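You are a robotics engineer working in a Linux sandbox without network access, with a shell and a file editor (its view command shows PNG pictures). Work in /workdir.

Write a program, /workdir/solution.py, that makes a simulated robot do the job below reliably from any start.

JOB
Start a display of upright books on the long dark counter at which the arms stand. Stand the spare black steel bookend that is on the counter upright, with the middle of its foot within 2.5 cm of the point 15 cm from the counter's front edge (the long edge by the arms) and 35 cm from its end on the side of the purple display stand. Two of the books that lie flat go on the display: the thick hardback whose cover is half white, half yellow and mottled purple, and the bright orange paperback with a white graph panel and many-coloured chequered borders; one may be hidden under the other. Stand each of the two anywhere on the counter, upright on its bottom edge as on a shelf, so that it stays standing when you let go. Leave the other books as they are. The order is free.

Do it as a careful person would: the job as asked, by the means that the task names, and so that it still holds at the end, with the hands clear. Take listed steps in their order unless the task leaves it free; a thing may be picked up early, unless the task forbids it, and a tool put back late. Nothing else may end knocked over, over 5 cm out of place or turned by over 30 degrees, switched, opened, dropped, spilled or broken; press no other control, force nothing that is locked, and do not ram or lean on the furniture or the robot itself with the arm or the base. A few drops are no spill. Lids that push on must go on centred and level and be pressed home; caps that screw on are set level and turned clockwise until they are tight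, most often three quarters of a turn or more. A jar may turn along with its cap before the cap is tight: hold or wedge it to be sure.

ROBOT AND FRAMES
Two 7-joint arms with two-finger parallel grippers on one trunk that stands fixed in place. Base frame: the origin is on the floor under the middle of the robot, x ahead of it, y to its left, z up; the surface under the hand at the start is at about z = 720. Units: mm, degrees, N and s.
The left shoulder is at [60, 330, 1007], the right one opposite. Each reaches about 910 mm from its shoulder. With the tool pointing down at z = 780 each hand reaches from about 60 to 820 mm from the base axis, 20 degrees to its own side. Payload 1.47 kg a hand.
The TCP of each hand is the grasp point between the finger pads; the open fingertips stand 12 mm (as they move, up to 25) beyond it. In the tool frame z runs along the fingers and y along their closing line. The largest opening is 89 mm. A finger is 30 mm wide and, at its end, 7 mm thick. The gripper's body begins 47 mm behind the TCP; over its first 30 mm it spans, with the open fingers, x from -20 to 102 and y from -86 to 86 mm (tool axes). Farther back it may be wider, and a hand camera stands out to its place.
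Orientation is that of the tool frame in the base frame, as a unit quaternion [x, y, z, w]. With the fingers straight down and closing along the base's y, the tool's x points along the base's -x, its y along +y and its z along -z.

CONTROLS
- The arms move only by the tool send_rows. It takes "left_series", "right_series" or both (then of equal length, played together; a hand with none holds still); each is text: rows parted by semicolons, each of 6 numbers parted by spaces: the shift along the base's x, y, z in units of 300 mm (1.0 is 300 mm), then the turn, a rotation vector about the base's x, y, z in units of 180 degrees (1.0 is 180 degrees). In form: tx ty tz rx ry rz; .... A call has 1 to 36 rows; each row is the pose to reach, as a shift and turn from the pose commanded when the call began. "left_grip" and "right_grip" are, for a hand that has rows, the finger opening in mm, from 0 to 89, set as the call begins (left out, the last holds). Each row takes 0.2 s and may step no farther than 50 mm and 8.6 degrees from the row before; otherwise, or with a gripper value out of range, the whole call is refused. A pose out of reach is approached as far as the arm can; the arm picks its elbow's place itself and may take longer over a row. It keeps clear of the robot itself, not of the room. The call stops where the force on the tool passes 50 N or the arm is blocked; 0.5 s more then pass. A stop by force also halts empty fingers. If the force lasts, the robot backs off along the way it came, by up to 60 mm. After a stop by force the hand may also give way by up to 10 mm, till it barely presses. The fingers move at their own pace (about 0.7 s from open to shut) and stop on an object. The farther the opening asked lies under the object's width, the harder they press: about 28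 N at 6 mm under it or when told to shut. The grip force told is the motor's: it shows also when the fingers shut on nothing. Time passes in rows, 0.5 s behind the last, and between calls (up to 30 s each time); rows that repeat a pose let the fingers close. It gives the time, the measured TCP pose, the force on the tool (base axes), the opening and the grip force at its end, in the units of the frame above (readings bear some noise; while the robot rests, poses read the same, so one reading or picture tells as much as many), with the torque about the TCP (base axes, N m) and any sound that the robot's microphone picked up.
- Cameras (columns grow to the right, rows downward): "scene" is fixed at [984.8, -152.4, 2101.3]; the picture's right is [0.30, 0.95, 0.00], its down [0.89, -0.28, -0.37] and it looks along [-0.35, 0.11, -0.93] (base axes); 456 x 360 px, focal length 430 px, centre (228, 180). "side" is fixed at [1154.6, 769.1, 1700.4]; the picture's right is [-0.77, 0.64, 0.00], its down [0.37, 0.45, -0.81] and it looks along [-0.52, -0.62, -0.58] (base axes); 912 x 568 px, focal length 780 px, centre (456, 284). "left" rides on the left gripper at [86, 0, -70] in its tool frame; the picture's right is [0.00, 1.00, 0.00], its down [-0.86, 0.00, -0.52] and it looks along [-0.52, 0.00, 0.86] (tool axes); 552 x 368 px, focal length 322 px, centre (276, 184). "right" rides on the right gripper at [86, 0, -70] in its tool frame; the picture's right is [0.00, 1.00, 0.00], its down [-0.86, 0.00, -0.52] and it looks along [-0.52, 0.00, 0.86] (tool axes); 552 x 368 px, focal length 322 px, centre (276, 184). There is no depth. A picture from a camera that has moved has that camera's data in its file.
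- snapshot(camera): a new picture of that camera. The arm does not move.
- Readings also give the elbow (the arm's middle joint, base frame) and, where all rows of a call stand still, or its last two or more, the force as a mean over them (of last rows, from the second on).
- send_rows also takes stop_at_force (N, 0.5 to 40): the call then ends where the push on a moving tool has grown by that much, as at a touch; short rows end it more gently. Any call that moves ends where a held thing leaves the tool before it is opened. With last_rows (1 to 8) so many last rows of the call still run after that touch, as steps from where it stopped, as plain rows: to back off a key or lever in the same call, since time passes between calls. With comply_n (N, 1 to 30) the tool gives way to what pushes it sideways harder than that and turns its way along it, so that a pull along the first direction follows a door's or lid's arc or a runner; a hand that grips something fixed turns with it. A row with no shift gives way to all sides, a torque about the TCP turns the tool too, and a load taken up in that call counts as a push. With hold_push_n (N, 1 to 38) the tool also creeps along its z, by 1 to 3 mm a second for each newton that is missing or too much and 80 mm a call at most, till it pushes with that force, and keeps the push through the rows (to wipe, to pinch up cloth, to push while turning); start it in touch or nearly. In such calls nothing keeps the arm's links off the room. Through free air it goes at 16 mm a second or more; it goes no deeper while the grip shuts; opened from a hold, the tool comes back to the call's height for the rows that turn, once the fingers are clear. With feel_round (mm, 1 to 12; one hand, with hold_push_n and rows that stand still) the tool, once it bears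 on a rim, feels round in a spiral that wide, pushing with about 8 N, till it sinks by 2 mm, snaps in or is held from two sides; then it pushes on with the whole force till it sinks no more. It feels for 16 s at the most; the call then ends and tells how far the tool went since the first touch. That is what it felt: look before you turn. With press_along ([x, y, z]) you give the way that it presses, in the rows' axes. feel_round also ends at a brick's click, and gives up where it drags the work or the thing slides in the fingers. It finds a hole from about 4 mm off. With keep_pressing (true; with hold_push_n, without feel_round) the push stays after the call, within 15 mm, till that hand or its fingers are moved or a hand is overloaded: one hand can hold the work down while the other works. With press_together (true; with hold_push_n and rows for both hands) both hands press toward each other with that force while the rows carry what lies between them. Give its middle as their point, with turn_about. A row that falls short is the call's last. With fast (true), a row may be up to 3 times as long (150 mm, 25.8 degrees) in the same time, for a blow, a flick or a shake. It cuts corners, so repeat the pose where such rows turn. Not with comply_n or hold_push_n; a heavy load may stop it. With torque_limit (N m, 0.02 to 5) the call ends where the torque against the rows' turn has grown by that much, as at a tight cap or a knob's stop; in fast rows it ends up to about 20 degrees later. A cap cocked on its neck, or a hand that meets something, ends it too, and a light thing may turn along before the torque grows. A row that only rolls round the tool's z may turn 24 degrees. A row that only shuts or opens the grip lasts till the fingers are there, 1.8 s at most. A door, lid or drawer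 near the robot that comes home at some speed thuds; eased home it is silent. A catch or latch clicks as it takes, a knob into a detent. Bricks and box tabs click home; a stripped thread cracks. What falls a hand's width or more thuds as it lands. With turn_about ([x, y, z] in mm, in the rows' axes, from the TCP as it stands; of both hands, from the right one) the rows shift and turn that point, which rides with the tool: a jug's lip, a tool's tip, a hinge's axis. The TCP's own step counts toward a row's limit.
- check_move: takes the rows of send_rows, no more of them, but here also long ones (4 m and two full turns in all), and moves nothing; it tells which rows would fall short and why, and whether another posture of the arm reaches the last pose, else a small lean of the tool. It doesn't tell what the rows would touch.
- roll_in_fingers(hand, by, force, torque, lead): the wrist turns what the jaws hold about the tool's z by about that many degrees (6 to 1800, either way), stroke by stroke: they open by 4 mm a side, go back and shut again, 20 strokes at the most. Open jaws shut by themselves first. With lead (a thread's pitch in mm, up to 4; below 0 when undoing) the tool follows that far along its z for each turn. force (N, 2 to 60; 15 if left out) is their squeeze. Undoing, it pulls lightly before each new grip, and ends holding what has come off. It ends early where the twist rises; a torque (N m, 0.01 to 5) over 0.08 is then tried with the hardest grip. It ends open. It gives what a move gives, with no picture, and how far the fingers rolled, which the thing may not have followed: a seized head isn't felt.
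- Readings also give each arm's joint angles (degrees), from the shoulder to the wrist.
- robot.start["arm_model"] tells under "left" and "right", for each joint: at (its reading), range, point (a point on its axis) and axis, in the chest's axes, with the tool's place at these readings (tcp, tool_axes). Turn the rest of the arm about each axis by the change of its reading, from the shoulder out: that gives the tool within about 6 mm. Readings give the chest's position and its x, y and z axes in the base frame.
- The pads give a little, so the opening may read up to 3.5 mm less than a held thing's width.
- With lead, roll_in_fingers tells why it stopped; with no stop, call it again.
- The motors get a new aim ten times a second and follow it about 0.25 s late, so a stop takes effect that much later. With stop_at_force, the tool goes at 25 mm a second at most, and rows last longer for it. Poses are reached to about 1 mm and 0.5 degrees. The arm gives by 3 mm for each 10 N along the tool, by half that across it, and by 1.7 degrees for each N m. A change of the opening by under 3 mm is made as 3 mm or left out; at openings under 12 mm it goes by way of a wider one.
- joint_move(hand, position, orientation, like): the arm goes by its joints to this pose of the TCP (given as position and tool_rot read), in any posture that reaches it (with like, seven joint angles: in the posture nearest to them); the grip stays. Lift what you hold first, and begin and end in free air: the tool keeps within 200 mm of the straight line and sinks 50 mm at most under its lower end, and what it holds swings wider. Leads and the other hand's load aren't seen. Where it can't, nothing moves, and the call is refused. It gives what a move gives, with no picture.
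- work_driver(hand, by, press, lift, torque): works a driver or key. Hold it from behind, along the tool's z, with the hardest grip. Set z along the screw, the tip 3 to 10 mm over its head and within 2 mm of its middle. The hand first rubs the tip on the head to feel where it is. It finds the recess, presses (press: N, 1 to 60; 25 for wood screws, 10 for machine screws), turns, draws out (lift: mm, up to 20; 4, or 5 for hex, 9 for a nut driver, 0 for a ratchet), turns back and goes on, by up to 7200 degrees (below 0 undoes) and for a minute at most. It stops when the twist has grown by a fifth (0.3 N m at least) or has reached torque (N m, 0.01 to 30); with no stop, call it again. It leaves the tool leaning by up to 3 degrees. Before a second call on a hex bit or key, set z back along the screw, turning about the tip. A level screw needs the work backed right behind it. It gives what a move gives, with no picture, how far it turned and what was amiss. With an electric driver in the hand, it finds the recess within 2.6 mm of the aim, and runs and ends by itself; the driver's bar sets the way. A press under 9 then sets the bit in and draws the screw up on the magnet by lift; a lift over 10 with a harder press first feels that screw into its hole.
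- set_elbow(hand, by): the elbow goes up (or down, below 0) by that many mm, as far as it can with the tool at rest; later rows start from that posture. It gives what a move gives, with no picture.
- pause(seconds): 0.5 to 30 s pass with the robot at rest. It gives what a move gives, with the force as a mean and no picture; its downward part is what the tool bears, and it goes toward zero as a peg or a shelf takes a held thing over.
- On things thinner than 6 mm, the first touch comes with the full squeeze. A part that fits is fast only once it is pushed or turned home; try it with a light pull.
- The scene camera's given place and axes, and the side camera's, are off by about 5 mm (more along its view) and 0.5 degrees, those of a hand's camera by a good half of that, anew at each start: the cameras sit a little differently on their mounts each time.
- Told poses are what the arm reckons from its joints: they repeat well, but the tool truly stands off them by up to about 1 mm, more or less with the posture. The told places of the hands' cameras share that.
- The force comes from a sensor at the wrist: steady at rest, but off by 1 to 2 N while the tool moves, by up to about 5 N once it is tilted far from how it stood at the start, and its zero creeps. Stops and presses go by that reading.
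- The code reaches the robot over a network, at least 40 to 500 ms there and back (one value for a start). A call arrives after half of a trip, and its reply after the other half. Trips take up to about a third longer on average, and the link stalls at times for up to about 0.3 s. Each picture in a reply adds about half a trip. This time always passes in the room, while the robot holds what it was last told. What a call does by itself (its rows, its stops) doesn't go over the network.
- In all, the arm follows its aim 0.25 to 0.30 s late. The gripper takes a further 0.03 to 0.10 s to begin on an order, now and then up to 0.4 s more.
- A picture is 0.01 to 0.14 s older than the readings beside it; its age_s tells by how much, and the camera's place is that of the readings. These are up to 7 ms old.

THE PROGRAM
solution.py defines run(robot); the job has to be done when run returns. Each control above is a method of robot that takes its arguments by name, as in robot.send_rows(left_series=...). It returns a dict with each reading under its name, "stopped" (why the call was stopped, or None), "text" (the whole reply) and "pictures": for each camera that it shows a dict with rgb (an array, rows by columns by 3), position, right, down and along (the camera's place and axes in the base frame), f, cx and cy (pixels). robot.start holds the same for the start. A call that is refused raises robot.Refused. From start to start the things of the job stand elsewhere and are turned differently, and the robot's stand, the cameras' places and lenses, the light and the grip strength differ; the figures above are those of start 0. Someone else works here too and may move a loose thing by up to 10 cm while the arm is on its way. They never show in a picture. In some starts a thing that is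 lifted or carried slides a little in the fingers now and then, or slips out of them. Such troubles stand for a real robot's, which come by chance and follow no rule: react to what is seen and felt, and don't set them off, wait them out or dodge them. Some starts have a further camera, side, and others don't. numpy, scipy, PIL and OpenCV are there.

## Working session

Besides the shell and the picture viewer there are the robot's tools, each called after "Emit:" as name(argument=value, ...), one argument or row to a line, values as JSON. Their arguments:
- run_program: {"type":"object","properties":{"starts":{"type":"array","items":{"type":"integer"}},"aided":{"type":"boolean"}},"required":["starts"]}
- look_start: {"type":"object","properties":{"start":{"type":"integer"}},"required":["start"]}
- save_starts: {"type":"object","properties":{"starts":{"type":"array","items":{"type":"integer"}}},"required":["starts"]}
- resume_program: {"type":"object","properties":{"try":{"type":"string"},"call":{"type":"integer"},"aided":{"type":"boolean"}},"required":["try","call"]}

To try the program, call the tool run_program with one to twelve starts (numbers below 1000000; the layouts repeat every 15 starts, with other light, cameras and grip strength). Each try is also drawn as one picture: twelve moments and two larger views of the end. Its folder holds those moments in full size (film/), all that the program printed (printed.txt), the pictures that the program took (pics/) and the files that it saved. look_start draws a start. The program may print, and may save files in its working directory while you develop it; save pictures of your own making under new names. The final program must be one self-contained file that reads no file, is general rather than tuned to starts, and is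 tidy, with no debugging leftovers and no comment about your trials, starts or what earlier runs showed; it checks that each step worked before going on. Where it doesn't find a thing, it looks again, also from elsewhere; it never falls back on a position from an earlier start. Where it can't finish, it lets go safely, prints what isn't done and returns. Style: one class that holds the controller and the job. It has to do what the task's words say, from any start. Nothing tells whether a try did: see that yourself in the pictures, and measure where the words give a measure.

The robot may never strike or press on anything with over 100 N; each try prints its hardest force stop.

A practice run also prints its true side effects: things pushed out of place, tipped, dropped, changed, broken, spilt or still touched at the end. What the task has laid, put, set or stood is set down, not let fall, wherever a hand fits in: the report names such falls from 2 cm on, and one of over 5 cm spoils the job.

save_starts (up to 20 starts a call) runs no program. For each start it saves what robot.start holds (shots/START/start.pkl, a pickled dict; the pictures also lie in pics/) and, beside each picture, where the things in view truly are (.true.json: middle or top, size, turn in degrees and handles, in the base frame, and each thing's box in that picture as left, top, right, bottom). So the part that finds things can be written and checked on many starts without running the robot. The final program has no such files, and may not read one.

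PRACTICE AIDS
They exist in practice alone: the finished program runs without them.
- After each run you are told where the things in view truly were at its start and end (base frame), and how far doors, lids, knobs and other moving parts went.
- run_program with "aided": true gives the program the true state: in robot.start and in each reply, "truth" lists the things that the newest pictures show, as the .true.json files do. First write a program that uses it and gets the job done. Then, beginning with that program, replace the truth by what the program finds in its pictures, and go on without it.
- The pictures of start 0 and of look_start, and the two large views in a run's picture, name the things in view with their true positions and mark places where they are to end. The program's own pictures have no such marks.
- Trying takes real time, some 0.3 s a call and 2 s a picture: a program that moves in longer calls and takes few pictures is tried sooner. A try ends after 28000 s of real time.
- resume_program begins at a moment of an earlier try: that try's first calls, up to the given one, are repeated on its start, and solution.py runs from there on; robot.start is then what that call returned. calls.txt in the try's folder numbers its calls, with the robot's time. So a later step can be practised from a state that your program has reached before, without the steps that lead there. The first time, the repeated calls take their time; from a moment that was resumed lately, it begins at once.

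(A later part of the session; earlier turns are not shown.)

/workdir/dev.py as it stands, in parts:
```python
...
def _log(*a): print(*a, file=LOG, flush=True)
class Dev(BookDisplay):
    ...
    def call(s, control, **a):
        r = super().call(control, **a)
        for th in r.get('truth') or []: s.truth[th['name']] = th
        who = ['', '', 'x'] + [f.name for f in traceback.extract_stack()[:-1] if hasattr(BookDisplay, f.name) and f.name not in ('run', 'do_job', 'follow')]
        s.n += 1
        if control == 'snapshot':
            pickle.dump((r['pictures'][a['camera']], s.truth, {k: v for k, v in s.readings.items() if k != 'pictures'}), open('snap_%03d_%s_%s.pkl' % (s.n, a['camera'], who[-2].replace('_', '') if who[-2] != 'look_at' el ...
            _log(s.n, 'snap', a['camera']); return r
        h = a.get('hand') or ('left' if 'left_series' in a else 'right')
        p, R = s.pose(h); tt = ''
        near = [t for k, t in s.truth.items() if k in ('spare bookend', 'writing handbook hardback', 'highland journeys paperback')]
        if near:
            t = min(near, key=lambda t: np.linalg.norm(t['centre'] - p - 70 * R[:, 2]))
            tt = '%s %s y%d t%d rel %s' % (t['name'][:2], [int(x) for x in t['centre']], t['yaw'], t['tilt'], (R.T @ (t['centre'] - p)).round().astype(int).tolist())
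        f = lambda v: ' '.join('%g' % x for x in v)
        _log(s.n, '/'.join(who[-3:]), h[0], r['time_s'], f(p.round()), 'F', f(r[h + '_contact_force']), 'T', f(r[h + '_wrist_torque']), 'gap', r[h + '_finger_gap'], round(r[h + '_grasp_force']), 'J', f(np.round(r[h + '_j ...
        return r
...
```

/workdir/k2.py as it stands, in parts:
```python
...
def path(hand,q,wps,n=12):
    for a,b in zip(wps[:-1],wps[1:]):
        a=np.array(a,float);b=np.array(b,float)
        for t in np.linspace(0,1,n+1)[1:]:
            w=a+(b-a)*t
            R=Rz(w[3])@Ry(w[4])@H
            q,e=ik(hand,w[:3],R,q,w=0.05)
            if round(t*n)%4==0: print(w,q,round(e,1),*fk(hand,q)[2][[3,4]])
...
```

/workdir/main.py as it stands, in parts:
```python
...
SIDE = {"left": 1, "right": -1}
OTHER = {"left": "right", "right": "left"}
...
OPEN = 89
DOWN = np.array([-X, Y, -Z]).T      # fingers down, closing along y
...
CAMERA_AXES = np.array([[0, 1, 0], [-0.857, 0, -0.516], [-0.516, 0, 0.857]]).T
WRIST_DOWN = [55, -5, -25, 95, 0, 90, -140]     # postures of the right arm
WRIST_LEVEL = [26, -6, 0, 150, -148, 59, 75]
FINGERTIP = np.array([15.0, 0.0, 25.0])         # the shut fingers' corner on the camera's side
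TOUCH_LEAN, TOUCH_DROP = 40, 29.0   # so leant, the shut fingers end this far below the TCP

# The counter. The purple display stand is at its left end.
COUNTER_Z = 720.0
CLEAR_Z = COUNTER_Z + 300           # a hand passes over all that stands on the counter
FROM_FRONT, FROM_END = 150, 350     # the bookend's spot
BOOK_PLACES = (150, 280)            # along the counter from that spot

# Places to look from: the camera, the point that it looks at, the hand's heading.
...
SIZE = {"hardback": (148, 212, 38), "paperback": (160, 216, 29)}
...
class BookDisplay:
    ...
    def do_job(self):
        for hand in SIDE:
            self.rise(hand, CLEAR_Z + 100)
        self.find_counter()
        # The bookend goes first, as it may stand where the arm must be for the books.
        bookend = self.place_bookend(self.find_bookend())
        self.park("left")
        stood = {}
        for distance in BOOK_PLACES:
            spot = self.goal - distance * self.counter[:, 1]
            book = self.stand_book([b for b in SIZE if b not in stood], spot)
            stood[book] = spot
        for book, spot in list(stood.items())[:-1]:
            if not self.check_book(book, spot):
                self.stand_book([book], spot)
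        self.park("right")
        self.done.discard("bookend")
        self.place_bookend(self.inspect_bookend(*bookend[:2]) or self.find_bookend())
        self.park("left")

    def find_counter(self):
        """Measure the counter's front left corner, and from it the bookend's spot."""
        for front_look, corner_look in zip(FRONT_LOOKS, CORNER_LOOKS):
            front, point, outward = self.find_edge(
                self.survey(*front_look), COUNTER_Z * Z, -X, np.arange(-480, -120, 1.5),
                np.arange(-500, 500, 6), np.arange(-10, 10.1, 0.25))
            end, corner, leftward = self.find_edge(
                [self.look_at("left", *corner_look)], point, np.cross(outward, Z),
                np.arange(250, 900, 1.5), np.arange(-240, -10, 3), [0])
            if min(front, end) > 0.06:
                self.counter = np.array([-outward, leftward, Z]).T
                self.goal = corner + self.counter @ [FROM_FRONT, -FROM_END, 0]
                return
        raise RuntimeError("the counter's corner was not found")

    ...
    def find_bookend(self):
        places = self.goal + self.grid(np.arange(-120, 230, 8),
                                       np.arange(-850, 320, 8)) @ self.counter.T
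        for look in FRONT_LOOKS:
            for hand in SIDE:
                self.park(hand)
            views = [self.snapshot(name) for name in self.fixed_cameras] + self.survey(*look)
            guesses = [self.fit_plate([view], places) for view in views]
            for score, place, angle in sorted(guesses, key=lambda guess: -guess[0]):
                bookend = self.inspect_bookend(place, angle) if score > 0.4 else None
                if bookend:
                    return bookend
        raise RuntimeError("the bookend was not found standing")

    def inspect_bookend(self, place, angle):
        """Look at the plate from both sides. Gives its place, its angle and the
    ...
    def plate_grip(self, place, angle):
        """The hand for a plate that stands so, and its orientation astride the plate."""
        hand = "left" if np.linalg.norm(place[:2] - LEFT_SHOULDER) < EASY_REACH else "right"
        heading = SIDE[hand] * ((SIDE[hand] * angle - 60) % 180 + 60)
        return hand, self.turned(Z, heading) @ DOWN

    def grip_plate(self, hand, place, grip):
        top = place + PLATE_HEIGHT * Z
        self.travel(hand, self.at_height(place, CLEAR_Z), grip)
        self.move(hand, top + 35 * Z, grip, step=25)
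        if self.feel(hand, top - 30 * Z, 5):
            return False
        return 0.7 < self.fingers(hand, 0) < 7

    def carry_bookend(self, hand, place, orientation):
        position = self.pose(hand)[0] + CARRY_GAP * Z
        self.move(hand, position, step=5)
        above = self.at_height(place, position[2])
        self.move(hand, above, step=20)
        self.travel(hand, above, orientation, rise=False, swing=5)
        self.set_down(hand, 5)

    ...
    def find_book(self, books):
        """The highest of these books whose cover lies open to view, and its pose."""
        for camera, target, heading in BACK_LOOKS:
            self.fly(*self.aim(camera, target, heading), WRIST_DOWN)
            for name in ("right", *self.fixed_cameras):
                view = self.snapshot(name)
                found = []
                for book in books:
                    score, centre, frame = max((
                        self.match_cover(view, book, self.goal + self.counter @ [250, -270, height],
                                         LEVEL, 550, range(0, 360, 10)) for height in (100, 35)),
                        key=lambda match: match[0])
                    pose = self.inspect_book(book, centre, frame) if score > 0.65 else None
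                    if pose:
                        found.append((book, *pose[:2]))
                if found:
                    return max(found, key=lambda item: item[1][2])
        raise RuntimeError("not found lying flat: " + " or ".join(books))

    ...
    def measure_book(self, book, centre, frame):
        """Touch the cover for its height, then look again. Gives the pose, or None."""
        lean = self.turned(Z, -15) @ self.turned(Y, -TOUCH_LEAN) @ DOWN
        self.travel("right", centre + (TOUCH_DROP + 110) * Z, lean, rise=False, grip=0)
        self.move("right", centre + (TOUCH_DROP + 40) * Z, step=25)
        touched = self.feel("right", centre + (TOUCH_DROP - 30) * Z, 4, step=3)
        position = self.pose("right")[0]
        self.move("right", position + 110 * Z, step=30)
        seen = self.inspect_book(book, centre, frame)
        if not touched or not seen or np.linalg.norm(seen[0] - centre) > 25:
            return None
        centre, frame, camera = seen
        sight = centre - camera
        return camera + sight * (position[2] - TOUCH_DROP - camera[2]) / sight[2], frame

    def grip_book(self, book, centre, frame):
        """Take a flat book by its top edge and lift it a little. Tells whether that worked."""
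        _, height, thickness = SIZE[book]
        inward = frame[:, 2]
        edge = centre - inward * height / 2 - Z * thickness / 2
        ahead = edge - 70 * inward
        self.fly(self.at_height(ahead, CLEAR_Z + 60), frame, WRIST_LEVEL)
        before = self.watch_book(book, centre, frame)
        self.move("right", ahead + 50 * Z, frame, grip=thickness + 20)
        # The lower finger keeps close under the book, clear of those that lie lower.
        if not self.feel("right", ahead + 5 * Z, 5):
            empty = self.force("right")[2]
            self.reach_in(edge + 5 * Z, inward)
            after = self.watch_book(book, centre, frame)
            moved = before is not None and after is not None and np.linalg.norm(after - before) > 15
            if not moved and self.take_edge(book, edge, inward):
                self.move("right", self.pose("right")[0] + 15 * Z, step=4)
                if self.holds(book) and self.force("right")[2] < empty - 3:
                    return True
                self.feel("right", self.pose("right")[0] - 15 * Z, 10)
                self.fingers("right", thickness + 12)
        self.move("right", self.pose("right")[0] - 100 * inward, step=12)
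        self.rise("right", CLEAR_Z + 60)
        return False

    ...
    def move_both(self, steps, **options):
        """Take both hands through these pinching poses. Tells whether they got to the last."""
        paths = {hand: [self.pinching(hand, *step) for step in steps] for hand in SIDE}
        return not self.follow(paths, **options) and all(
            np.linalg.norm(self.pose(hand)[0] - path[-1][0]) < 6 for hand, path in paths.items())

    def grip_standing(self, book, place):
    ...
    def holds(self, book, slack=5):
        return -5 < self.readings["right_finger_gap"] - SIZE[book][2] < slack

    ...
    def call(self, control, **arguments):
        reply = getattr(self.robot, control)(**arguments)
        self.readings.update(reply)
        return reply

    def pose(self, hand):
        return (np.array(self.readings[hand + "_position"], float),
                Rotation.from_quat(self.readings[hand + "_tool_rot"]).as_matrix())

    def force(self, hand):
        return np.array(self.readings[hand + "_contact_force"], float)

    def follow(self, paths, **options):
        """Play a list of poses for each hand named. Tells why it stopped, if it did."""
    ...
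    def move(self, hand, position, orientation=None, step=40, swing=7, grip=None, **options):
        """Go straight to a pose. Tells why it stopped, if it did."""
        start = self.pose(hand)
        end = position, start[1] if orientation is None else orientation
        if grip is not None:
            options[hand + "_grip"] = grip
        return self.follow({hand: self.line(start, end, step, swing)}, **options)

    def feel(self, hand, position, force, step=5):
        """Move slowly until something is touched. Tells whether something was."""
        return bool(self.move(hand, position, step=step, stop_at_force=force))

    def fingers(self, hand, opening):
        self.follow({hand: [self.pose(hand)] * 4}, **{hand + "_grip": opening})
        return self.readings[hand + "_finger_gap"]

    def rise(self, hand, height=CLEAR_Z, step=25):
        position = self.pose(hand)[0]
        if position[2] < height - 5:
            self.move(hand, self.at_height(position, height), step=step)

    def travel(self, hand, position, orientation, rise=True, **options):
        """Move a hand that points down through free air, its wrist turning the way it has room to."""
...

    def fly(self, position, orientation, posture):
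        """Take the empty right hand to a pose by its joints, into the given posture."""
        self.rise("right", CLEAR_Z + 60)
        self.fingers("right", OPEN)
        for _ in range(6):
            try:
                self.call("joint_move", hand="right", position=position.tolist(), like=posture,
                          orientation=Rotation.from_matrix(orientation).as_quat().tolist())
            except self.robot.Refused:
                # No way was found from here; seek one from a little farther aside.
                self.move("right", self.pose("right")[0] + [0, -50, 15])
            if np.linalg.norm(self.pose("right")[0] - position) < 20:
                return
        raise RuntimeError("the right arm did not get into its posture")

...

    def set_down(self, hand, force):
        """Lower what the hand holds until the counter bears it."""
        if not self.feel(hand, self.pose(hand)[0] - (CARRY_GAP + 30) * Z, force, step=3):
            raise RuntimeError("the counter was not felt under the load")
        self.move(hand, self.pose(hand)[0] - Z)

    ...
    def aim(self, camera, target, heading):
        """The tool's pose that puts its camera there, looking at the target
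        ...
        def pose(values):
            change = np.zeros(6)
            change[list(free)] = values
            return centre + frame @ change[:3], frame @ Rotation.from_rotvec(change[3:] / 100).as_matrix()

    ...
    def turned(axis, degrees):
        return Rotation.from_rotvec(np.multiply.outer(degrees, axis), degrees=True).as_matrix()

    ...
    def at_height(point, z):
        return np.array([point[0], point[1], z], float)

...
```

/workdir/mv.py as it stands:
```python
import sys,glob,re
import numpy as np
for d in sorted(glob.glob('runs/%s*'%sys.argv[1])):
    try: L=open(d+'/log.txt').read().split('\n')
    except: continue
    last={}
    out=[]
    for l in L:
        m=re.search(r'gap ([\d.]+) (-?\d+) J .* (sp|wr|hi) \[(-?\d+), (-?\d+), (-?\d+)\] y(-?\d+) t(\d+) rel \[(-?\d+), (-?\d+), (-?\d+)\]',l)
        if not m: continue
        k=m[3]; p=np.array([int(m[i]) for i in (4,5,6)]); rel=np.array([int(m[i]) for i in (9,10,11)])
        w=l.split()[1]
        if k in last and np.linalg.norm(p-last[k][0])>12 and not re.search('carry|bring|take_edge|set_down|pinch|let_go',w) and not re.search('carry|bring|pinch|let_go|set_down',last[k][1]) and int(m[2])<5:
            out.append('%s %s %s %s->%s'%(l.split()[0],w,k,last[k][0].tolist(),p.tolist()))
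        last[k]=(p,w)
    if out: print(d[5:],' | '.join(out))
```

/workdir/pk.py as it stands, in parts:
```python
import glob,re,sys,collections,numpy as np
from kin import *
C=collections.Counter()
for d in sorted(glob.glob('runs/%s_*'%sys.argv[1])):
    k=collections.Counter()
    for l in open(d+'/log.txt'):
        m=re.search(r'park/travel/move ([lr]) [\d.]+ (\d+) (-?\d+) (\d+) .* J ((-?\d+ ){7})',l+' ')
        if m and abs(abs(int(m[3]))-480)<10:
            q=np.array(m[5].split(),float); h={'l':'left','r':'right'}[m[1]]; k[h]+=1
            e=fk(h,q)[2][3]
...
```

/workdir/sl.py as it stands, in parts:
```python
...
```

```bash
cd /workdir && for d in runs/01[029]_*; do echo -n "${d##*start} "; head -2 $d/log.txt | sed -e 's/ F .* J/ J/' -e 's/ \(sp\|wr\|hi\) .*//' -e 's/.*rise.move//' -e 's/.*travel.move/T/' | tr '\n' ' '; echo; done | cut -c1-120
```

```text
101  l 1.3 399 234 1120 J 36 -24 -16 114 -6 89 -158  r 2.9 445 -128 1120 J 46 -8 -17 100 -2 87 -150 
102  l 1.8 441 300 1120 J 85 -40 -52 108 -31 98 -145  r 3.6 439 -145 1120 J 66 -13 -35 103 -7 88 -148 
103  l 1.1 397 238 1120 J 52 -28 -26 115 -12 90 -152  r 2.3 438 -149 1120 J 83 -17 -48 103 -13 89 -143 
104  l 1.2 384 77 1120 J 40 -12 -2 105 -0 87 -142  r 3.2 418 -262 1120 J 90 -44 -49 110 -32 100 -136 
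105  l 1.6 483 227 1120 J 94 -23 -64 99 -21 91 -149  r 3.1 442 -137 1120 J 83 -14 -48 101 -11 88 -144 
106  l 1.4 383 83 1119 J 42 -13 -4 106 -1 87 -142  r 3.0 387 -254 1120 J 74 -40 -39 116 -24 96 -141 
107  l 1.2 376 109 1120 J 61 -18 -21 109 -6 88 -139  r 3.0 551 -328 1121 J 109 -29 -85 86 -29 96 -158 
108  l 1.7 444 130 1120 J 50 -9 -20 101 -3 87 -150  r 3.7 448 -319 1121 J 68 -30 -49 108 -22 93 -157 
109  l 1.9 450 106 1120 J 27 -5 3 97 0 88 -150  r 3.2 399 -232 1120 J 77 -36 -41 113 -23 94 -140 
110  l 1.9 525 192 1120 J 4 2 13 89 -0 88 -163  r 3.4 410 -217 1120 J 79 -32 -43 111 -22 93 -140 
111  l 1.6 426 177 1120 J 73 -21 -40 107 -13 89 -145  r 3.8 589 -231 1120 J -39 28 72 73 -27 97 -153 
112  l 1.5 451 284 1120 J 90 -40 -55 106 -32 99 -143  r 3.5 492 -219 1121 J 101 -24 -69 97 -22 92 -147 
113  l 1.7 448 118 1120 J 27 -6 2 99 0 88 -151  r 3.2 474 -292 1120 J 69 -21 -51 103 -16 90 -160 
114  l 1.4 451 101 1120 J 27 -4 3 96 0 88 -150  r 2.4 424 -260 1120 J 90 -43 -50 109 -32 100 -137 
115  l 1.4 421 191 1120 J 73 -24 -40 108 -15 90 -145  r 3.4 465 -260 1120 J 86 -29 -57 103 -24 93 -149 
116  l 1.7 433 162 1119 J 39 -13 -13 105 -3 88 -153  r 3.1 432 -164 1120 J 86 -22 -48 105 -16 90 -141 
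117  l 1.4 492 317 1120 J 97 -40 -64 98 -36 100 -148  r 3.0 455 -83 1120 J 27 -2 5 94 0 88 -148 
118  l 1.8 464 265 1121 J 86 -30 -57 104 -25 94 -148  r 3.2 424 -184 1120 J 83 -26 -46 108 -19 91 -140 
119  l 1.1 385 70 1119 J 40 -11 -1 104 -0 87 -141  r 2.4 387 -253 1121 J 74 -39 -39 116 -24 96 -141 
120  l 1.9 492 207 1120 J 106 -27 -70 96 -25 93 -143  r 3.7 421 -192 1121 J 81 -27 -45 108 -19 91 -141 
121  l 1.5 427 179 1120 J 39 -16 -14 107 -4 88 -154  r 3.0 422 -190 1120 J 81 -26 -45 108 -18 91 -141 
122  l 1.8 456 204 1120 J 78 -20 -49 103 -15 90 -149  r 3.4 430 -171 1120 J 85 -23 -48 106 -17 90 -141 
123  l 1.9 457 71 1120 J 28 0 5 92 0 88 -147  r 3.6 418 -314 1120 J 67 -36 -44 112 -24 95 -153 
124  l 1.4 450 110 1120 J 32 -5 -2 98 -0 88 -150  r 3.0 558 -353 1120 J 110 -33 -85 84 -34 98 -159 
129  l 1.2 367 134 1120 J 61 -23 -22 113 -8 89 -139  r 2.5 383 -259 1120 J 75 -41 -39 116 -25 97 -140 
130  l 1.9 556 221 1120 J -8 8 23 83 -3 90 -165  r 3.7 434 -160 1120 J 66 -16 -35 105 -9 88 -147 
131  l 1.4 426 182 1120 J 39 -16 -14 108 -4 88 -154  r 2.6 418 -199 1120 J 81 -29 -45 109 -20 92 -141 
132  l 1.9 441 265 1120 J 78 -31 -49 108 -23 93 -148  r 3.1 378 -101 1120 J 54 -17 -15 108 -4 88 -140 
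133  l 1.5 434 161 1120 J 40 -13 -13 105 -3 88 -153  r 3.0 432 -167 1120 J 83 -22 -47 105 -16 90 -142 
134  l 1.7 453 92 1120 J 28 -3 3 95 0 88 -149  r 2.8 384 -313 1120 J 68 -44 -40 117 -26 99 -147 
135  l 1.8 580 232 1119 J -21 15 39 77 -9 92 -163  r 3.8 588 -281 1120 J -49 34 84 74 -34 99 -153 
136  l 1.4 429 171 1120 J 40 -14 -14 106 -3 88 -154  r 3.0 434 -287 1120 J 68 -30 -44 110 -20 92 -153 
137  l 1.2 428 176 1120 J 40 -15 -14 107 -4 88 -154  r 3.1 560 -255 1120 J -56 29 89 82 -30 96 -151 
138  l 1.8 444 131 1120 J 46 -8 -17 101 -2 88 -150  r 3.2 457 -352 1120 J -62 -24 45 107 16 90 161 
139  l 1.3 430 172 1120 J 39 -14 -14 106 -4 87 -154  r 2.8 391 -247 1120 J 75 -38 -40 115 -24 96 -141 
140  l 2.0 583 287 1120 J 128 -30 -98 77 -30 97 -156  r 3.9 444 -238 1120 J 93 -37 -54 106 -29 97 -139 
```

```bash
cd /workdir && python - <<'E'
s=open('main.py').read()
old=s[s.index("    def fly(self"):s.index("    def set_down(self")]
new='''    def fly(self, hand, position, orientation, posture=WRIST_DOWN):
        """Take an empty hand to a pose by its joints, so that the arm ends in a known posture."""
        self.rise(hand, CLEAR_Z + 60)
        if self.readings[hand + "_finger_gap"] < OPEN - 3:
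            self.fingers(hand, OPEN)
        for _ in range(6):
            try:
                self.call("joint_move", hand=hand, position=position.tolist(), like=posture,
                          orientation=Rotation.from_matrix(orientation).as_quat().tolist())
            except self.robot.Refused:
                # No way was found from here; seek one from a little farther aside.
                self.move(hand, self.pose(hand)[0] + [0, 50 * SIDE[hand], 15])
            if self.is_at(hand, position):
                return
        raise RuntimeError(f"the {hand} arm did not get into its posture")

    def park(self, hand):
        position = np.array([330, 480 * SIDE[hand], CLEAR_Z + 130])
        if not self.is_at(hand, position):
            self.fly(hand, position, self.turned(Z, 80 * SIDE[hand]) @ DOWN)

'''
s=s.replace(old,new)
s=s.replace('''    def force(self, hand):''','''    def is_at(self, hand, position):
        return np.linalg.norm(self.pose(hand)[0] - position) < 6

    def force(self, hand):''')
s=s.replace('''        return not self.follow(paths, **options) and all(
            np.linalg.norm(self.pose(hand)[0] - path[-1][0]) < 6 for hand, path in paths.items())
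''','''        stopped = self.follow(paths, **options)
        return not stopped and all(self.is_at(hand, path[-1][0]) for hand, path in paths.items())
''')
s=s.replace("self.fly(*self.aim(camera, target, heading), WRIST_DOWN)",'self.fly("right", *self.aim(camera, target, heading))')
s=s.replace("self.fly(self.at_height(ahead, CLEAR_Z + 60), frame, WRIST_LEVEL)",'self.fly("right", self.at_height(ahead, CLEAR_Z + 60), frame, WRIST_LEVEL)')
s=s.replace('''            self.rise(hand, CLEAR_Z + 100)
        self.find_counter()''','''            self.park(hand)
        self.find_counter()''')
s=s.replace("# postures of the right arm","# postures, alike for both arms")
s=s.replace('''FROM_FRONT, FROM_END = 150, 350     # the bookend's spot
''','''FROM_FRONT, FROM_END = 150, 350     # the bookend's spot
EDGING = 5                          # the strip that stands out beyond the counter's end
''')
s=s.replace("[FROM_FRONT, -FROM_END, 0]","[FROM_FRONT, -FROM_END - EDGING, 0]")
s=s.replace('''        if self.feel(hand, top - 30 * Z, 5):
            return False''','''        if not self.is_at(hand, top + 35 * Z) or self.feel(hand, top - 30 * Z, 5):
            return False''')
open('main.py','w').write(s)
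d=open('dev.py').read()
d=d.replace("*[v for k, v in r.items() if 'sound' in k or 'hear' in k])","*[v for k, v in r.items() if 'sound' in k or 'hear' in k], *['SHORT ' + str(v) for k, v in r.items() if 'out of reach' in k])")
d=d.replace("        r = super().call(control, **a)\n","        try: r = super().call(control, **a)\n        except s.robot.Refused as e:\n            _log('   > REFUSED', control, str(e)[:200]); raise\n")
open('dev.py','w').write(d)
E
cat > e7.py <<'E'

import random
class Shuffle(Dev):
    """test only: first carries the bookend to a random place, and forgets it"""
    def do_job(s):
        rnd = random.Random(int(sum(s.readings['right_position']) * 10))
        for hand in SIDE: s.park(hand)
        s.find_counter(); goal = s.goal
        place, angle, middle = s.find_bookend()
        for stage in range(2):
            y = rnd.choice([rnd.uniform(-520, -350), rnd.uniform(-350, 170)]); x = rnd.uniform(-75, 130 if y < -100 else 85)
            target = goal + [x, y, 0]
            for _ in range(3):
                hand, grip = s.plate_grip(place, angle); s.park(OTHER[hand])
                if s.grip_plate(hand, place, grip): break
                s.fingers(hand, 50); s.rise(hand); place, angle, middle = s.find_bookend()
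            if hand == 'left' and target[1] < -100: target[1] = -170; target[0] = min(target[0], 430)
            elif hand == 'right' and target[1] > 100: target[1] = 100
            new = SIDE[hand] * rnd.uniform(60, 240)
            s.carry_bookend(hand, target, s.turned(Z, new) @ DOWN); s.fingers(hand, 50); s.rise(hand)
            place, angle, middle = s.inspect_bookend(s.at_height(target, 720), new) or s.find_bookend()
        _log('   > SHUFFLED', place, angle); print('shuffled to', place - goal, angle)
        super().do_job()
def run(robot):
    Shuffle(robot).run()
E
cat main.py dev.py e7.py > solution.py
```

```text
(no output)
```

Emit:
run_program(
  starts=[138,135,137,141,142,143,144,149],
  aided=true,
)

```text
start 138: the program ran to its end; ended at 532 s after 259 calls; force stops 0; side effects: none; picture: runs/021_start138/film.png
truly, at the start (base frame, mm): spare bookend middle [380.0, -101.0, 817.0], turned -34.0 degrees; table top top [597.0, -100.0, 720.0], turned -90.0 degrees; writing handbook hardback middle [729.0, -225.0, 821.0], turned 90.0 degrees; highland journeys paperback middle [770.0, -220.0, 790.0], turned 90.0 degrees; slip pad middle [548.0, 300.0, 724.0], turned 2.0 degrees; back half of the writing handbook hardback middle [729.0, -225.0, 840.0], turned to -0.0 degrees (shut 0.0, open 178.0); sponge middle [530.0, -570.0, 736.0]; barcode scanner trigger middle [541.0, -675.0, 845.0], turned to -0.0 degrees (shut 0.0, open 12.0); barcode scanner middle [575.0, -675.0, 816.0], turned -90.0 degrees; back half of the highland journeys paperback middle [770.0, -220.0, 805.0], turned to -0.0 degrees (shut 0.0, open 178.0); ink pad middle [534.0, 440.0, 727.0], turned -90.0 degrees
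truly, at the end (base frame, mm): spare bookend middle [391.0, 169.0, 817.0], turned -90.0 degrees; table top top [597.0, -100.0, 720.0], turned -90.0 degrees; writing handbook hardback middle [395.0, 29.0, 826.0], turned 0.0 degrees; highland journeys paperback middle [395.0, -103.0, 828.0], turned 0.0 degrees; barcode scanner trigger middle [541.0, -675.0, 845.0], turned to -0.0 degrees (shut 0.0, open 12.0); barcode scanner middle [575.0, -675.0, 816.0], turned -90.0 degrees
truly, parts that move: back half of the writing handbook hardback turns from 0 (shut) to 178 (open) degrees: -0 at the start, -0 to -0 on the way, 0 at the end; barcode scanner trigger turns from 0 (shut) to 12 (open) degrees: -0 at the start, -0 to -0 on the way, -0 at the end; back half of the highland journeys paperback turns from 0 (shut) to 178 (open) degrees: -0 at the start, -0 to -0 on the way, -0 at the end; back half of the hundred years paperback turns from 0 (shut) to 178 (open) degrees: -0 at the start, -0 to -0 on the way, -0 at the end; back half of the business basics paperback turns from 0 (shut) to 178 (open) degrees: -0 at the start, -0 to -0 on the way, -0 at the end; front half of the school diaries paperback turns from 0 (shut) to 178 (open) degrees: -0 at the start, -0 to -0 on the way, -0 at the end; back half of the world letters paperback turns from 0 (shut) to 178 (open) degrees: -0 at the start, -0 to -0 on the way, -0 at the end; front half of the old prose paperback turns from 0 (shut) to 178 (open) degrees: -0 at the start, -0 to -0 on the way, -0 at the end
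shuffled to [  40.4 -339.6    0. ] 34.0
The display stands.

start 135: the program ran to its end; ended at 395 s after 232 calls; force stops 0; side effects: none; picture: runs/021_start135/film.png
truly, at the start (base frame, mm): spare bookend middle [450.0, 169.0, 817.0], turned -90.0 degrees; table top top [597.0, -50.0, 720.0], turned -90.0 degrees; writing handbook hardback middle [729.0, -175.0, 821.0], turned 90.0 degrees; highland journeys paperback middle [770.0, -170.0, 790.0], turned 90.0 degrees; back half of the writing handbook hardback middle [729.0, -175.0, 840.0], turned to -0.0 degrees (shut 0.0, open 178.0); slip pad middle [548.0, 350.0, 724.0], turned 2.0 degrees; back half of the highland journeys paperback middle [770.0, -170.0, 805.0], turned to -0.0 degrees (shut 0.0, open 178.0); back half of the business basics paperback middle [817.0, -165.0, 776.0], turned to -0.0 degrees (shut 0.0, open 178.0); back half of the hundred years paperback middle [799.0, -163.0, 753.0], turned to -0.0 degrees (shut 0.0, open 178.0); business basics paperback middle [818.0, -166.0, 765.0], turned -80.0 degrees; hundred years paperback middle [799.0, -163.0, 740.0], turned -120.0 degrees; sponge middle [530.0, -520.0, 736.0]; back half of the world letters paperback middle [818.0, 71.0, 761.0], turned to -0.0 degrees (shut 0.0, open 178.0); ink pad middle [534.0, 490.0, 727.0], turned -90.0 degrees; ink pad lid middle [608.0, 490.0, 723.0], turned to 178.0 degrees (shut 0.0, open 178.0); world letters paperback middle [818.0, 71.0, 754.0], turned -48.0 degrees
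truly, at the end (base frame, mm): spare bookend middle [390.0, 218.0, 817.0], turned -90.0 degrees; table top top [597.0, -50.0, 720.0], turned -90.0 degrees; writing handbook hardback middle [396.0, 77.0, 826.0], turned 0.0 degrees; highland journeys paperback middle [394.0, -55.0, 828.0], turned 0.0 degrees; barcode scanner trigger middle [541.0, -625.0, 845.0], turned to -0.0 degrees (shut 0.0, open 12.0); barcode scanner middle [575.0, -625.0, 816.0], turned -90.0 degrees
truly, parts that move: back half of the writing handbook hardback turns from 0 (shut) to 178 (open) degrees: -0 at the start, -0 to -0 on the way, -0 at the end; back half of the highland journeys paperback turns from 0 (shut) to 178 (open) degrees: -0 at the start, -0 to -0 on the way, -0 at the end; back half of the business basics paperback turns from 0 (shut) to 178 (open) degrees: -0 at the start, -0 to -0 on the way, -0 at the end; back half of the hundred years paperback turns from 0 (shut) to 178 (open) degrees: -0 at the start, -0 to -0 on the way, -0 at the end; back half of the world letters paperback turns from 0 (shut) to 178 (open) degrees: -0 at the start, -0 to -0 on the way, -0 at the end; ink pad lid turns from 0 (shut) to 178 (open) degrees: 178 at the start, 178 to 178 on the way, 178 at the end; front half of the school diaries paperback turns from 0 (shut) to 178 (open) degrees: -0 at the start, -0 to -0 on the way, -0 at the end; barcode scanner trigger turns from 0 (shut) to 12 (open) degrees: -0 at the start, -0 to -0 on the way, -0 at the end
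shuffled to [ -21.8 -388.8    0. ] 66.7
The display stands.

start 137: the program ran to its end; ended at 412 s after 234 calls; force stops 0; side effects: none; picture: runs/021_start137/film.png
truly, at the start (base frame, mm): spare bookend middle [376.0, 210.0, 817.0], turned -173.0 degrees; table top top [597.0, -100.0, 720.0], turned -90.0 degrees; writing handbook hardback middle [729.0, -225.0, 821.0], turned 90.0 degrees; highland journeys paperback middle [770.0, -220.0, 790.0], turned 90.0 degrees; back half of the writing handbook hardback middle [729.0, -225.0, 840.0], turned to -0.0 degrees (shut 0.0, open 178.0); back half of the highland journeys paperback middle [770.0, -220.0, 805.0], turned to -0.0 degrees (shut 0.0, open 178.0); back half of the business basics paperback middle [817.0, -215.0, 776.0], turned to -0.0 degrees (shut 0.0, open 178.0); back half of the hundred years paperback middle [799.0, -213.0, 753.0], turned to -0.0 degrees (shut 0.0, open 178.0); business basics paperback middle [818.0, -216.0, 765.0], turned -80.0 degrees; hundred years paperback middle [799.0, -213.0, 740.0], turned -120.0 degrees; slip pad middle [548.0, 300.0, 724.0], turned 2.0 degrees; front half of the school diaries paperback middle [821.0, -168.0, 730.0], turned to -0.0 degrees (shut 0.0, open 178.0); school diaries paperback middle [821.0, -168.0, 723.0], turned -65.0 degrees; sponge middle [530.0, -570.0, 736.0]; ink pad middle [534.0, 440.0, 727.0], turned -90.0 degrees; back half of the world letters paperback middle [818.0, 21.0, 761.0], turned to -0.0 degrees (shut 0.0, open 178.0)
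truly, at the end (base frame, mm): spare bookend middle [386.0, 169.0, 817.0], turned -90.0 degrees; table top top [597.0, -100.0, 720.0], turned -90.0 degrees; writing handbook hardback middle [393.0, 29.0, 826.0], turned 0.0 degrees; highland journeys paperback middle [389.0, -103.0, 828.0], turned 0.0 degrees; barcode scanner trigger middle [541.0, -675.0, 845.0], turned to -0.0 degrees (shut 0.0, open 12.0); barcode scanner middle [575.0, -675.0, 816.0], turned -90.0 degrees
truly, parts that move: back half of the writing handbook hardback turns from 0 (shut) to 178 (open) degrees: -0 at the start, -0 to -0 on the way, -0 at the end; back half of the highland journeys paperback turns from 0 (shut) to 178 (open) degrees: -0 at the start, -0 to -0 on the way, -0 at the end; back half of the business basics paperback turns from 0 (shut) to 178 (open) degrees: -0 at the start, -0 to -0 on the way, -0 at the end; back half of the hundred years paperback turns from 0 (shut) to 178 (open) degrees: -0 at the start, -0 to -0 on the way, -0 at the end; front half of the school diaries paperback turns from 0 (shut) to 178 (open) degrees: -0 at the start, -0 to -0 on the way, -0 at the end; back half of the world letters paperback turns from 0 (shut) to 178 (open) degrees: -0 at the start, -0 to -0 on the way, -0 at the end; barcode scanner trigger turns from 0 (shut) to 12 (open) degrees: -0 at the start, -0 to -0 on the way, -0 at the end; ink pad lid turns from 0 (shut) to 178 (open) degrees: 178 at the start, 178 to 178 on the way, 178 at the end
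shuffled to [ 122.5 -315.5    0. ] 18.7
The display stands.

start 141: the program ran to its end; ended at 503 s after 239 calls; force stops 0; side effects: none; picture: runs/021_start141/film.png
truly, at the start (base frame, mm): spare bookend middle [411.0, -27.0, 817.0], turned -31.0 degrees; table top top [647.0, 0.0, 720.0], turned -90.0 degrees; writing handbook hardback middle [779.0, -125.0, 821.0], turned 90.0 degrees; highland journeys paperback middle [820.0, -120.0, 790.0], turned 90.0 degrees; slip pad middle [598.0, 400.0, 724.0], turned 2.0 degrees; back half of the world letters paperback middle [868.0, 121.0, 761.0], turned to -0.0 degrees (shut 0.0, open 178.0); back half of the writing handbook hardback middle [779.0, -125.0, 840.0], turned to -0.0 degrees (shut 0.0, open 178.0); world letters paperback middle [868.0, 121.0, 754.0], turned -48.0 degrees; front half of the home almanac paperback middle [882.0, 158.0, 730.0], turned to -0.0 degrees (shut 0.0, open 178.0); front half of the old prose paperback middle [892.0, 142.0, 746.0], turned to -0.0 degrees (shut 0.0, open 178.0); home almanac paperback middle [882.0, 158.0, 723.0], turned -54.0 degrees; ink pad middle [584.0, 540.0, 727.0], turned -90.0 degrees; old prose paperback middle [892.0, 142.0, 738.0], turned -43.0 degrees; ink pad lid middle [658.0, 540.0, 723.0], turned to 178.0 degrees (shut 0.0, open 178.0); rubber stamp middle [730.0, 560.0, 759.0], turned -80.0 degrees; back half of the highland journeys paperback middle [820.0, -120.0, 805.0], turned to -0.0 degrees (shut 0.0, open 178.0)
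truly, at the end (base frame, mm): spare bookend middle [442.0, 268.0, 817.0], turned 90.0 degrees; table top top [647.0, 0.0, 720.0], turned -90.0 degrees; writing handbook hardback middle [443.0, 126.0, 826.0], turned 0.0 degrees; highland journeys paperback middle [440.0, -6.0, 828.0], turned 0.0 degrees; barcode scanner trigger middle [591.0, -575.0, 845.0], turned to -0.0 degrees (shut 0.0, open 12.0); barcode scanner middle [625.0, -575.0, 816.0], turned -90.0 degrees
truly, parts that move: back half of the world letters paperback turns from 0 (shut) to 178 (open) degrees: -0 at the start, -0 to -0 on the way, -0 at the end; back half of the writing handbook hardback turns from 0 (shut) to 178 (open) degrees: -0 at the start, -0 to -0 on the way, -0 at the end; front half of the home almanac paperback turns from 0 (shut) to 178 (open) degrees: -0 at the start, -0 to -0 on the way, -0 at the end; front half of the old prose paperback turns from 0 (shut) to 178 (open) degrees: -0 at the start, -0 to -0 on the way, -0 at the end; ink pad lid turns from 0 (shut) to 178 (open) degrees: 178 at the start, 178 to 178 on the way, 178 at the end; back half of the highland journeys paperback turns from 0 (shut) to 178 (open) degrees: -0 at the start, -0 to -0 on the way, -0 at the end; back half of the hundred years paperback turns from 0 (shut) to 178 (open) degrees: -0 at the start, -0 to -0 on the way, -0 at the end; back half of the business basics paperback turns from 0 (shut) to 178 (open) degrees: -0 at the start, -0 to -0 on the way, -0 at the end
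shuffled to [ -29.2 -484.6    0. ] 72.0
The display stands.

start 142: the program ran to its end; ended at 355 s after 211 calls; force stops 0; side effects: none; picture: runs/021_start142/film.png
truly, at the start (base frame, mm): spare bookend middle [401.0, 147.0, 817.0], turned -133.0 degrees; table top top [597.0, 0.0, 720.0], turned -90.0 degrees; writing handbook hardback middle [729.0, -125.0, 821.0], turned 90.0 degrees; highland journeys paperback middle [770.0, -120.0, 790.0], turned 90.0 degrees; slip pad middle [548.0, 400.0, 724.0], turned 2.0 degrees; back half of the writing handbook hardback middle [729.0, -125.0, 840.0], turned to -0.0 degrees (shut 0.0, open 178.0); ink pad middle [534.0, 540.0, 727.0], turned -90.0 degrees; ink pad lid middle [608.0, 540.0, 723.0], turned to 178.0 degrees (shut 0.0, open 178.0); back half of the highland journeys paperback middle [770.0, -120.0, 805.0], turned to -0.0 degrees (shut 0.0, open 178.0); rubber stamp middle [680.0, 560.0, 759.0], turned -80.0 degrees; sponge middle [530.0, -470.0, 736.0]
truly, at the end (base frame, mm): spare bookend middle [390.0, 268.0, 817.0], turned -90.0 degrees; table top top [597.0, 0.0, 720.0], turned -90.0 degrees; writing handbook hardback middle [392.0, 125.0, 826.0], turned 0.0 degrees; highland journeys paperback middle [387.0, -4.0, 828.0], turned 0.0 degrees; barcode scanner trigger middle [541.0, -575.0, 845.0], turned to -0.0 degrees (shut 0.0, open 12.0); barcode scanner middle [575.0, -575.0, 816.0], turned -90.0 degrees
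truly, parts that move: back half of the writing handbook hardback turns from 0 (shut) to 178 (open) degrees: -0 at the start, -0 to -0 on the way, -0 at the end; ink pad lid turns from 0 (shut) to 178 (open) degrees: 178 at the start, 178 to 178 on the way, 178 at the end; back half of the highland journeys paperback turns from 0 (shut) to 178 (open) degrees: -0 at the start, -0 to -0 on the way, -0 at the end; barcode scanner trigger turns from 0 (shut) to 12 (open) degrees: -0 at the start, -0 to -0 on the way, -0 at the end; back half of the world letters paperback turns from 0 (shut) to 178 (open) degrees: -0 at the start, -0 to -0 on the way, -0 at the end; back half of the business basics paperback turns from 0 (shut) to 178 (open) degrees: -0 at the start, -0 to -0 on the way, -0 at the end; back half of the hundred years paperback turns from 0 (shut) to 178 (open) degrees: -0 at the start, -0 to -0 on the way, -0 at the end; front half of the school diaries paperback turns from 0 (shut) to 178 (open) degrees: -0 at the start, -0 to -0 on the way, -0 at the end
shuffled to [-53.3 122.5   0. ] 29.3
The display stands.

start 143: the program ran to its end; ended at 396 s after 226 calls; force stops 0; side effects: none; picture: runs/021_start143/film.png
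truly, at the start (base frame, mm): spare bookend middle [415.0, 29.0, 817.0], turned 77.0 degrees; table top top [547.0, -50.0, 720.0], turned -90.0 degrees; writing handbook hardback middle [679.0, -175.0, 821.0], turned 90.0 degrees; highland journeys paperback middle [720.0, -170.0, 790.0], turned 90.0 degrees; back half of the writing handbook hardback middle [679.0, -175.0, 840.0], turned to -0.0 degrees (shut 0.0, open 178.0); slip pad middle [498.0, 350.0, 724.0], turned 2.0 degrees; back half of the highland journeys paperback middle [720.0, -170.0, 805.0], turned to -0.0 degrees (shut 0.0, open 178.0); back half of the world letters paperback middle [768.0, 71.0, 761.0], turned to -0.0 degrees (shut 0.0, open 178.0); world letters paperback middle [768.0, 71.0, 754.0], turned -48.0 degrees; front half of the old prose paperback middle [792.0, 92.0, 746.0], turned to -0.0 degrees (shut 0.0, open 178.0)
truly, at the end (base frame, mm): spare bookend middle [348.0, 218.0, 817.0], turned 90.0 degrees; table top top [547.0, -50.0, 720.0], turned -90.0 degrees; writing handbook hardback middle [342.0, 78.0, 826.0], turned 0.0 degrees; highland journeys paperback middle [341.0, -54.0, 828.0], turned 0.0 degrees; barcode scanner trigger middle [491.0, -625.0, 845.0], turned to -0.0 degrees (shut 0.0, open 12.0); barcode scanner middle [525.0, -625.0, 816.0], turned -90.0 degrees; sponge middle [480.0, -520.0, 736.0]
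truly, parts that move: back half of the writing handbook hardback turns from 0 (shut) to 178 (open) degrees: -0 at the start, -0 to -0 on the way, -0 at the end; back half of the highland journeys paperback turns from 0 (shut) to 178 (open) degrees: -0 at the start, -0 to -0 on the way, -0 at the end; back half of the world letters paperback turns from 0 (shut) to 178 (open) degrees: -0 at the start, -0 to -0 on the way, -0 at the end; front half of the old prose paperback turns from 0 (shut) to 178 (open) degrees: -0 at the start, -0 to -0 on the way, -0 at the end; barcode scanner trigger turns from 0 (shut) to 12 (open) degrees: -0 at the start, -0 to -0 on the way, -0 at the end; ink pad lid turns from 0 (shut) to 178 (open) degrees: 178 at the start, 178 to 178 on the way, 178 at the end; back half of the hundred years paperback turns from 0 (shut) to 178 (open) degrees: -0 at the start, -0 to -0 on the way, -0 at the end; back half of the business basics paperback turns from 0 (shut) to 178 (open) degrees: -0 at the start, -0 to -0 on the way, -0 at the end
shuffled to [   2.5 -117.     0. ] 168.7
The display stands.

start 144: the program ran to its end; ended at 489 s after 234 calls; force stops 0; side effects: none; picture: runs/021_start144/film.png
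truly, at the start (base frame, mm): spare bookend middle [290.0, -18.0, 817.0], turned -50.0 degrees; table top top [547.0, -100.0, 720.0], turned -90.0 degrees; writing handbook hardback middle [679.0, -225.0, 821.0], turned 90.0 degrees; highland journeys paperback middle [720.0, -220.0, 790.0], turned 90.0 degrees; back half of the writing handbook hardback middle [679.0, -225.0, 840.0], turned to -0.0 degrees (shut 0.0, open 178.0); back half of the highland journeys paperback middle [720.0, -220.0, 805.0], turned to -0.0 degrees (shut 0.0, open 178.0); slip pad middle [498.0, 300.0, 724.0], turned 2.0 degrees
truly, at the end (base frame, mm): spare bookend middle [343.0, 172.0, 817.0], turned -90.0 degrees; table top top [547.0, -100.0, 720.0], turned -90.0 degrees; writing handbook hardback middle [348.0, 31.0, 826.0], turned 0.0 degrees; highland journeys paperback middle [347.0, -101.0, 828.0], turned 0.0 degrees; barcode scanner trigger middle [491.0, -675.0, 845.0], turned to -0.0 degrees (shut 0.0, open 12.0); barcode scanner middle [525.0, -675.0, 816.0], turned -90.0 degrees; sponge middle [480.0, -570.0, 736.0]
truly, parts that move: back half of the writing handbook hardback turns from 0 (shut) to 178 (open) degrees: -0 at the start, -0 to -0 on the way, -0 at the end; back half of the highland journeys paperback turns from 0 (shut) to 178 (open) degrees: -0 at the start, -0 to -0 on the way, -0 at the end; ink pad lid turns from 0 (shut) to 178 (open) degrees: 178 at the start, 178 to 178 on the way, 178 at the end; back half of the hundred years paperback turns from 0 (shut) to 178 (open) degrees: -0 at the start, -0 to -0 on the way, -0 at the end; back half of the business basics paperback turns from 0 (shut) to 178 (open) degrees: -0 at the start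, -0 to -0 on the way, -0 at the end; front half of the school diaries paperback turns from 0 (shut) to 178 (open) degrees: -0 at the start, -0 to -0 on the way, -0 at the end; back half of the world letters paperback turns from 0 (shut) to 178 (open) degrees: -0 at the start, -0 to -0 on the way, -0 at the end; front half of the old prose paperback turns from 0 (shut) to 178 (open) degrees: -0 at the start, -0 to -0 on the way, -0 at the end
shuffled to [  41.1 -486.5    0. ] 130.0
The display stands.

start 149: the program ran to its end; ended at 376 s after 220 calls; force stops 0; side effects: none; picture: runs/021_start149/film.png
truly, at the start (base frame, mm): spare bookend middle [381.0, -235.0, 817.0], turned 141.0 degrees; table top top [597.0, -100.0, 720.0], turned -90.0 degrees; writing handbook hardback middle [729.0, -225.0, 821.0], turned 90.0 degrees; highland journeys paperback middle [770.0, -220.0, 790.0], turned 90.0 degrees; slip pad middle [548.0, 300.0, 724.0], turned 2.0 degrees; back half of the writing handbook hardback middle [729.0, -225.0, 840.0], turned to -0.0 degrees (shut 0.0, open 178.0); sponge middle [530.0, -570.0, 736.0]; back half of the highland journeys paperback middle [770.0, -220.0, 805.0], turned to -0.0 degrees (shut 0.0, open 178.0); barcode scanner middle [575.0, -675.0, 816.0], turned -90.0 degrees; back half of the world letters paperback middle [818.0, 21.0, 761.0], turned to -0.0 degrees (shut 0.0, open 178.0); world letters paperback middle [818.0, 21.0, 754.0], turned -48.0 degrees; ink pad middle [534.0, 440.0, 727.0], turned -90.0 degrees
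truly, at the end (base frame, mm): spare bookend middle [396.0, 167.0, 817.0], turned 89.0 degrees; table top top [597.0, -100.0, 720.0], turned -90.0 degrees; writing handbook hardback middle [393.0, 27.0, 826.0], turned 0.0 degrees; highland journeys paperback middle [392.0, -106.0, 828.0], turned 0.0 degrees; barcode scanner trigger middle [541.0, -675.0, 845.0], turned to -0.0 degrees (shut 0.0, open 12.0); barcode scanner middle [575.0, -675.0, 816.0], turned -90.0 degrees
truly, parts that move: back half of the writing handbook hardback turns from 0 (shut) to 178 (open) degrees: -0 at the start, -0 to -0 on the way, 0 at the end; back half of the highland journeys paperback turns from 0 (shut) to 178 (open) degrees: -0 at the start, -0 to -0 on the way, -0 at the end; back half of the world letters paperback turns from 0 (shut) to 178 (open) degrees: -0 at the start, -0 to -0 on the way, -0 at the end; back half of the business basics paperback turns from 0 (shut) to 178 (open) degrees: -0 at the start, -0 to -0 on the way, -0 at the end; back half of the hundred years paperback turns from 0 (shut) to 178 (open) degrees: -0 at the start, -0 to -0 on the way, -0 at the end; barcode scanner trigger turns from 0 (shut) to 12 (open) degrees: -0 at the start, -0 to -0 on the way, -0 at the end; front half of the school diaries paperback turns from 0 (shut) to 178 (open) degrees: -0 at the start, -0 to -0 on the way, -0 at the end; front half of the old prose paperback turns from 0 (shut) to 178 (open) degrees: -0 at the start, -0 to -0 on the way, -0 at the end
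shuffled to [  22.5 -316.9    0. ] 22.6
The display stands.
```

```bash
cd /workdir && grep -E "SHORT|REFUSED|False" runs/021_*/log.txt | sed -e 's/ F .* J / J /' -e 's/runs.021_start//' -e 's/.log.txt//' -e 's/ \(sp\|wr\|hi\) \[.*\] //' | cut -c1-210; python pk.py 021 | awk '{$2=""; print}' | sed 's/ [0-9]*$//' | sort | uniq -c; python sl.py 021 | cut -c1-300; python mv.py 021 | cut -c1-200
```

```text
135:   > grip_plate left False 
135:75 fly/rise/move l 124.1 448 -206 1039 J 50 58 31 17 -27 106 -55 SHORT row 2 (row 2: the arm is stretched; short by 20.0 mm and 0.0 degrees)
138:   > grip_plate right False 
141:122 inspect_book/travel/move r 256.0 706 -132 1044 J 19 54 -18 24 21 100 -157 SHORT row 6 (row 6: the arm is stretched; short by 9.0 mm and 0.0 degrees)
141:178 inspect_book/travel/move r 377.3 701 -132 1050 J 19 55 -18 21 21 102 -156 SHORT row 7 (row 7: the arm is stretched; short by 22.0 mm and 0.0 degrees)
141:185 inspect_book/travel/move r 391.7 752 -124 1028 J 20 56 -14 25 12 88 -154 SHORT row 5 (row 5: the arm is stretched; short by 6.0 mm and 3.0 degrees)
141:187 fly/rise/move r 393.6 750 -124 1030 J 20 57 -14 24 12 89 -154 SHORT row 1 (row 1: the arm is stretched; short by 15.0 mm and 0.0 degrees)
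149:58 inspect_bookend/travel/move l 90.7 449 -215 1021 J 52 59 16 18 -14 104 77 SHORT row 10 (row 10: the arm is stretched; short by 13.0 mm and 2.0 degrees)
149:80 inspect_bookend/travel/move l 131.6 445 -225 1022 J 56 57 0 22 -1 100 72 SHORT row 15 (row 15: the arm is stretched; short by 12.0 mm and 5.0 degrees)
021_start135 215:hi stand_b/carry t90>90 [0, 1, 10] gap28
021_start141 108:sp place_b/carry t0>0 [0, 0, 12] gap2
021_start142 30:sp x/carry t0>1 [-14, -2, 12] gap1 | 46:sp carry_b/trave t0>1 [-1, 0, 4] gap1 | 82:sp place_b/carry t0>0 [-2, 0, 11] gap1 | 141:wr stand_b/carry t90>89 [7, 0, 16] gap37 | 142:wr set_dow/feel t89>89 [0, 0, -4] gap37
021_start143 128:wr stand_b/tip_u t1>21 [-6, -1, -1] gap38 | 202:hi stand_b/carry t90>90 [-5, 0, 16] gap28
021_start149 46:sp carry_b/trave t5>6 [1, -4, 0] gap2 | 47:sp set_dow/feel t6>0 [-5, 1, -6] gap2
021_start135 26 x/grip_plate/move sp [450, 169, 817]->[410, 126, 818]
021_start138 46 x/grip_plate/move sp [423, -175, 817]->[433, -104, 817] | 47 grip_plate/feel/move sp [433, -104, 817]->[435, -87, 817]
021_start141 43 x/grip_plate/move sp [385, -69, 817]->[389, -126, 817]
021_start149 41 x/grip_plate/move sp [470, -249, 817]->[395, -254, 817]
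```

```bash
cd /workdir && python - <<'E'
s=open('main.py').read()
old=s[s.index('        self.travel("right", centre + (TOUCH_DROP + 110) * Z'):s.index('        position = self.pose("right")[0]\n        self.move("right", position + 110 * Z')]
new='''        touch = centre + TOUCH_DROP * Z - max(centre[0] - TOUCH_REACH, 0) * X
        self.travel("right", touch + 110 * Z, lean, rise=False, grip=0)
        self.move("right", touch + 40 * Z, step=25)
        touched = self.feel("right", touch - 30 * Z, 4, step=3)
'''
s=s.replace(old,new)
s=s.replace('''this far below the TCP
''','''this far below the TCP
TOUCH_REACH = 790                   # and go this far ahead with ease
''')
open('main.py','w').write(s)
E
cat > e5.py <<'E'

import random
class Drop(Dev):
    """test only: lets each book go once early in the level move"""
    dropped = set()
    def bring(s, book, path):
        if book not in s.dropped:
            s.dropped.add(book)
            rnd = random.Random(int(s.readings['time_s'] * 10)); k = rnd.randint(1, 4)
            s.follow({"right": path[:k]}); _log('   > DROP', book, k, len(path))
            s.follow({"right": path[k:]}, right_grip=SIZE[book][2] + rnd.choice([8, 25])); s.fingers("right", 0)
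            return s.holds(book, 25)
        return super().bring(book, path)
def run(robot):
    Drop(robot).run()
E
cat main.py dev.py e5.py > solution.py
```

```text
(no output)
```

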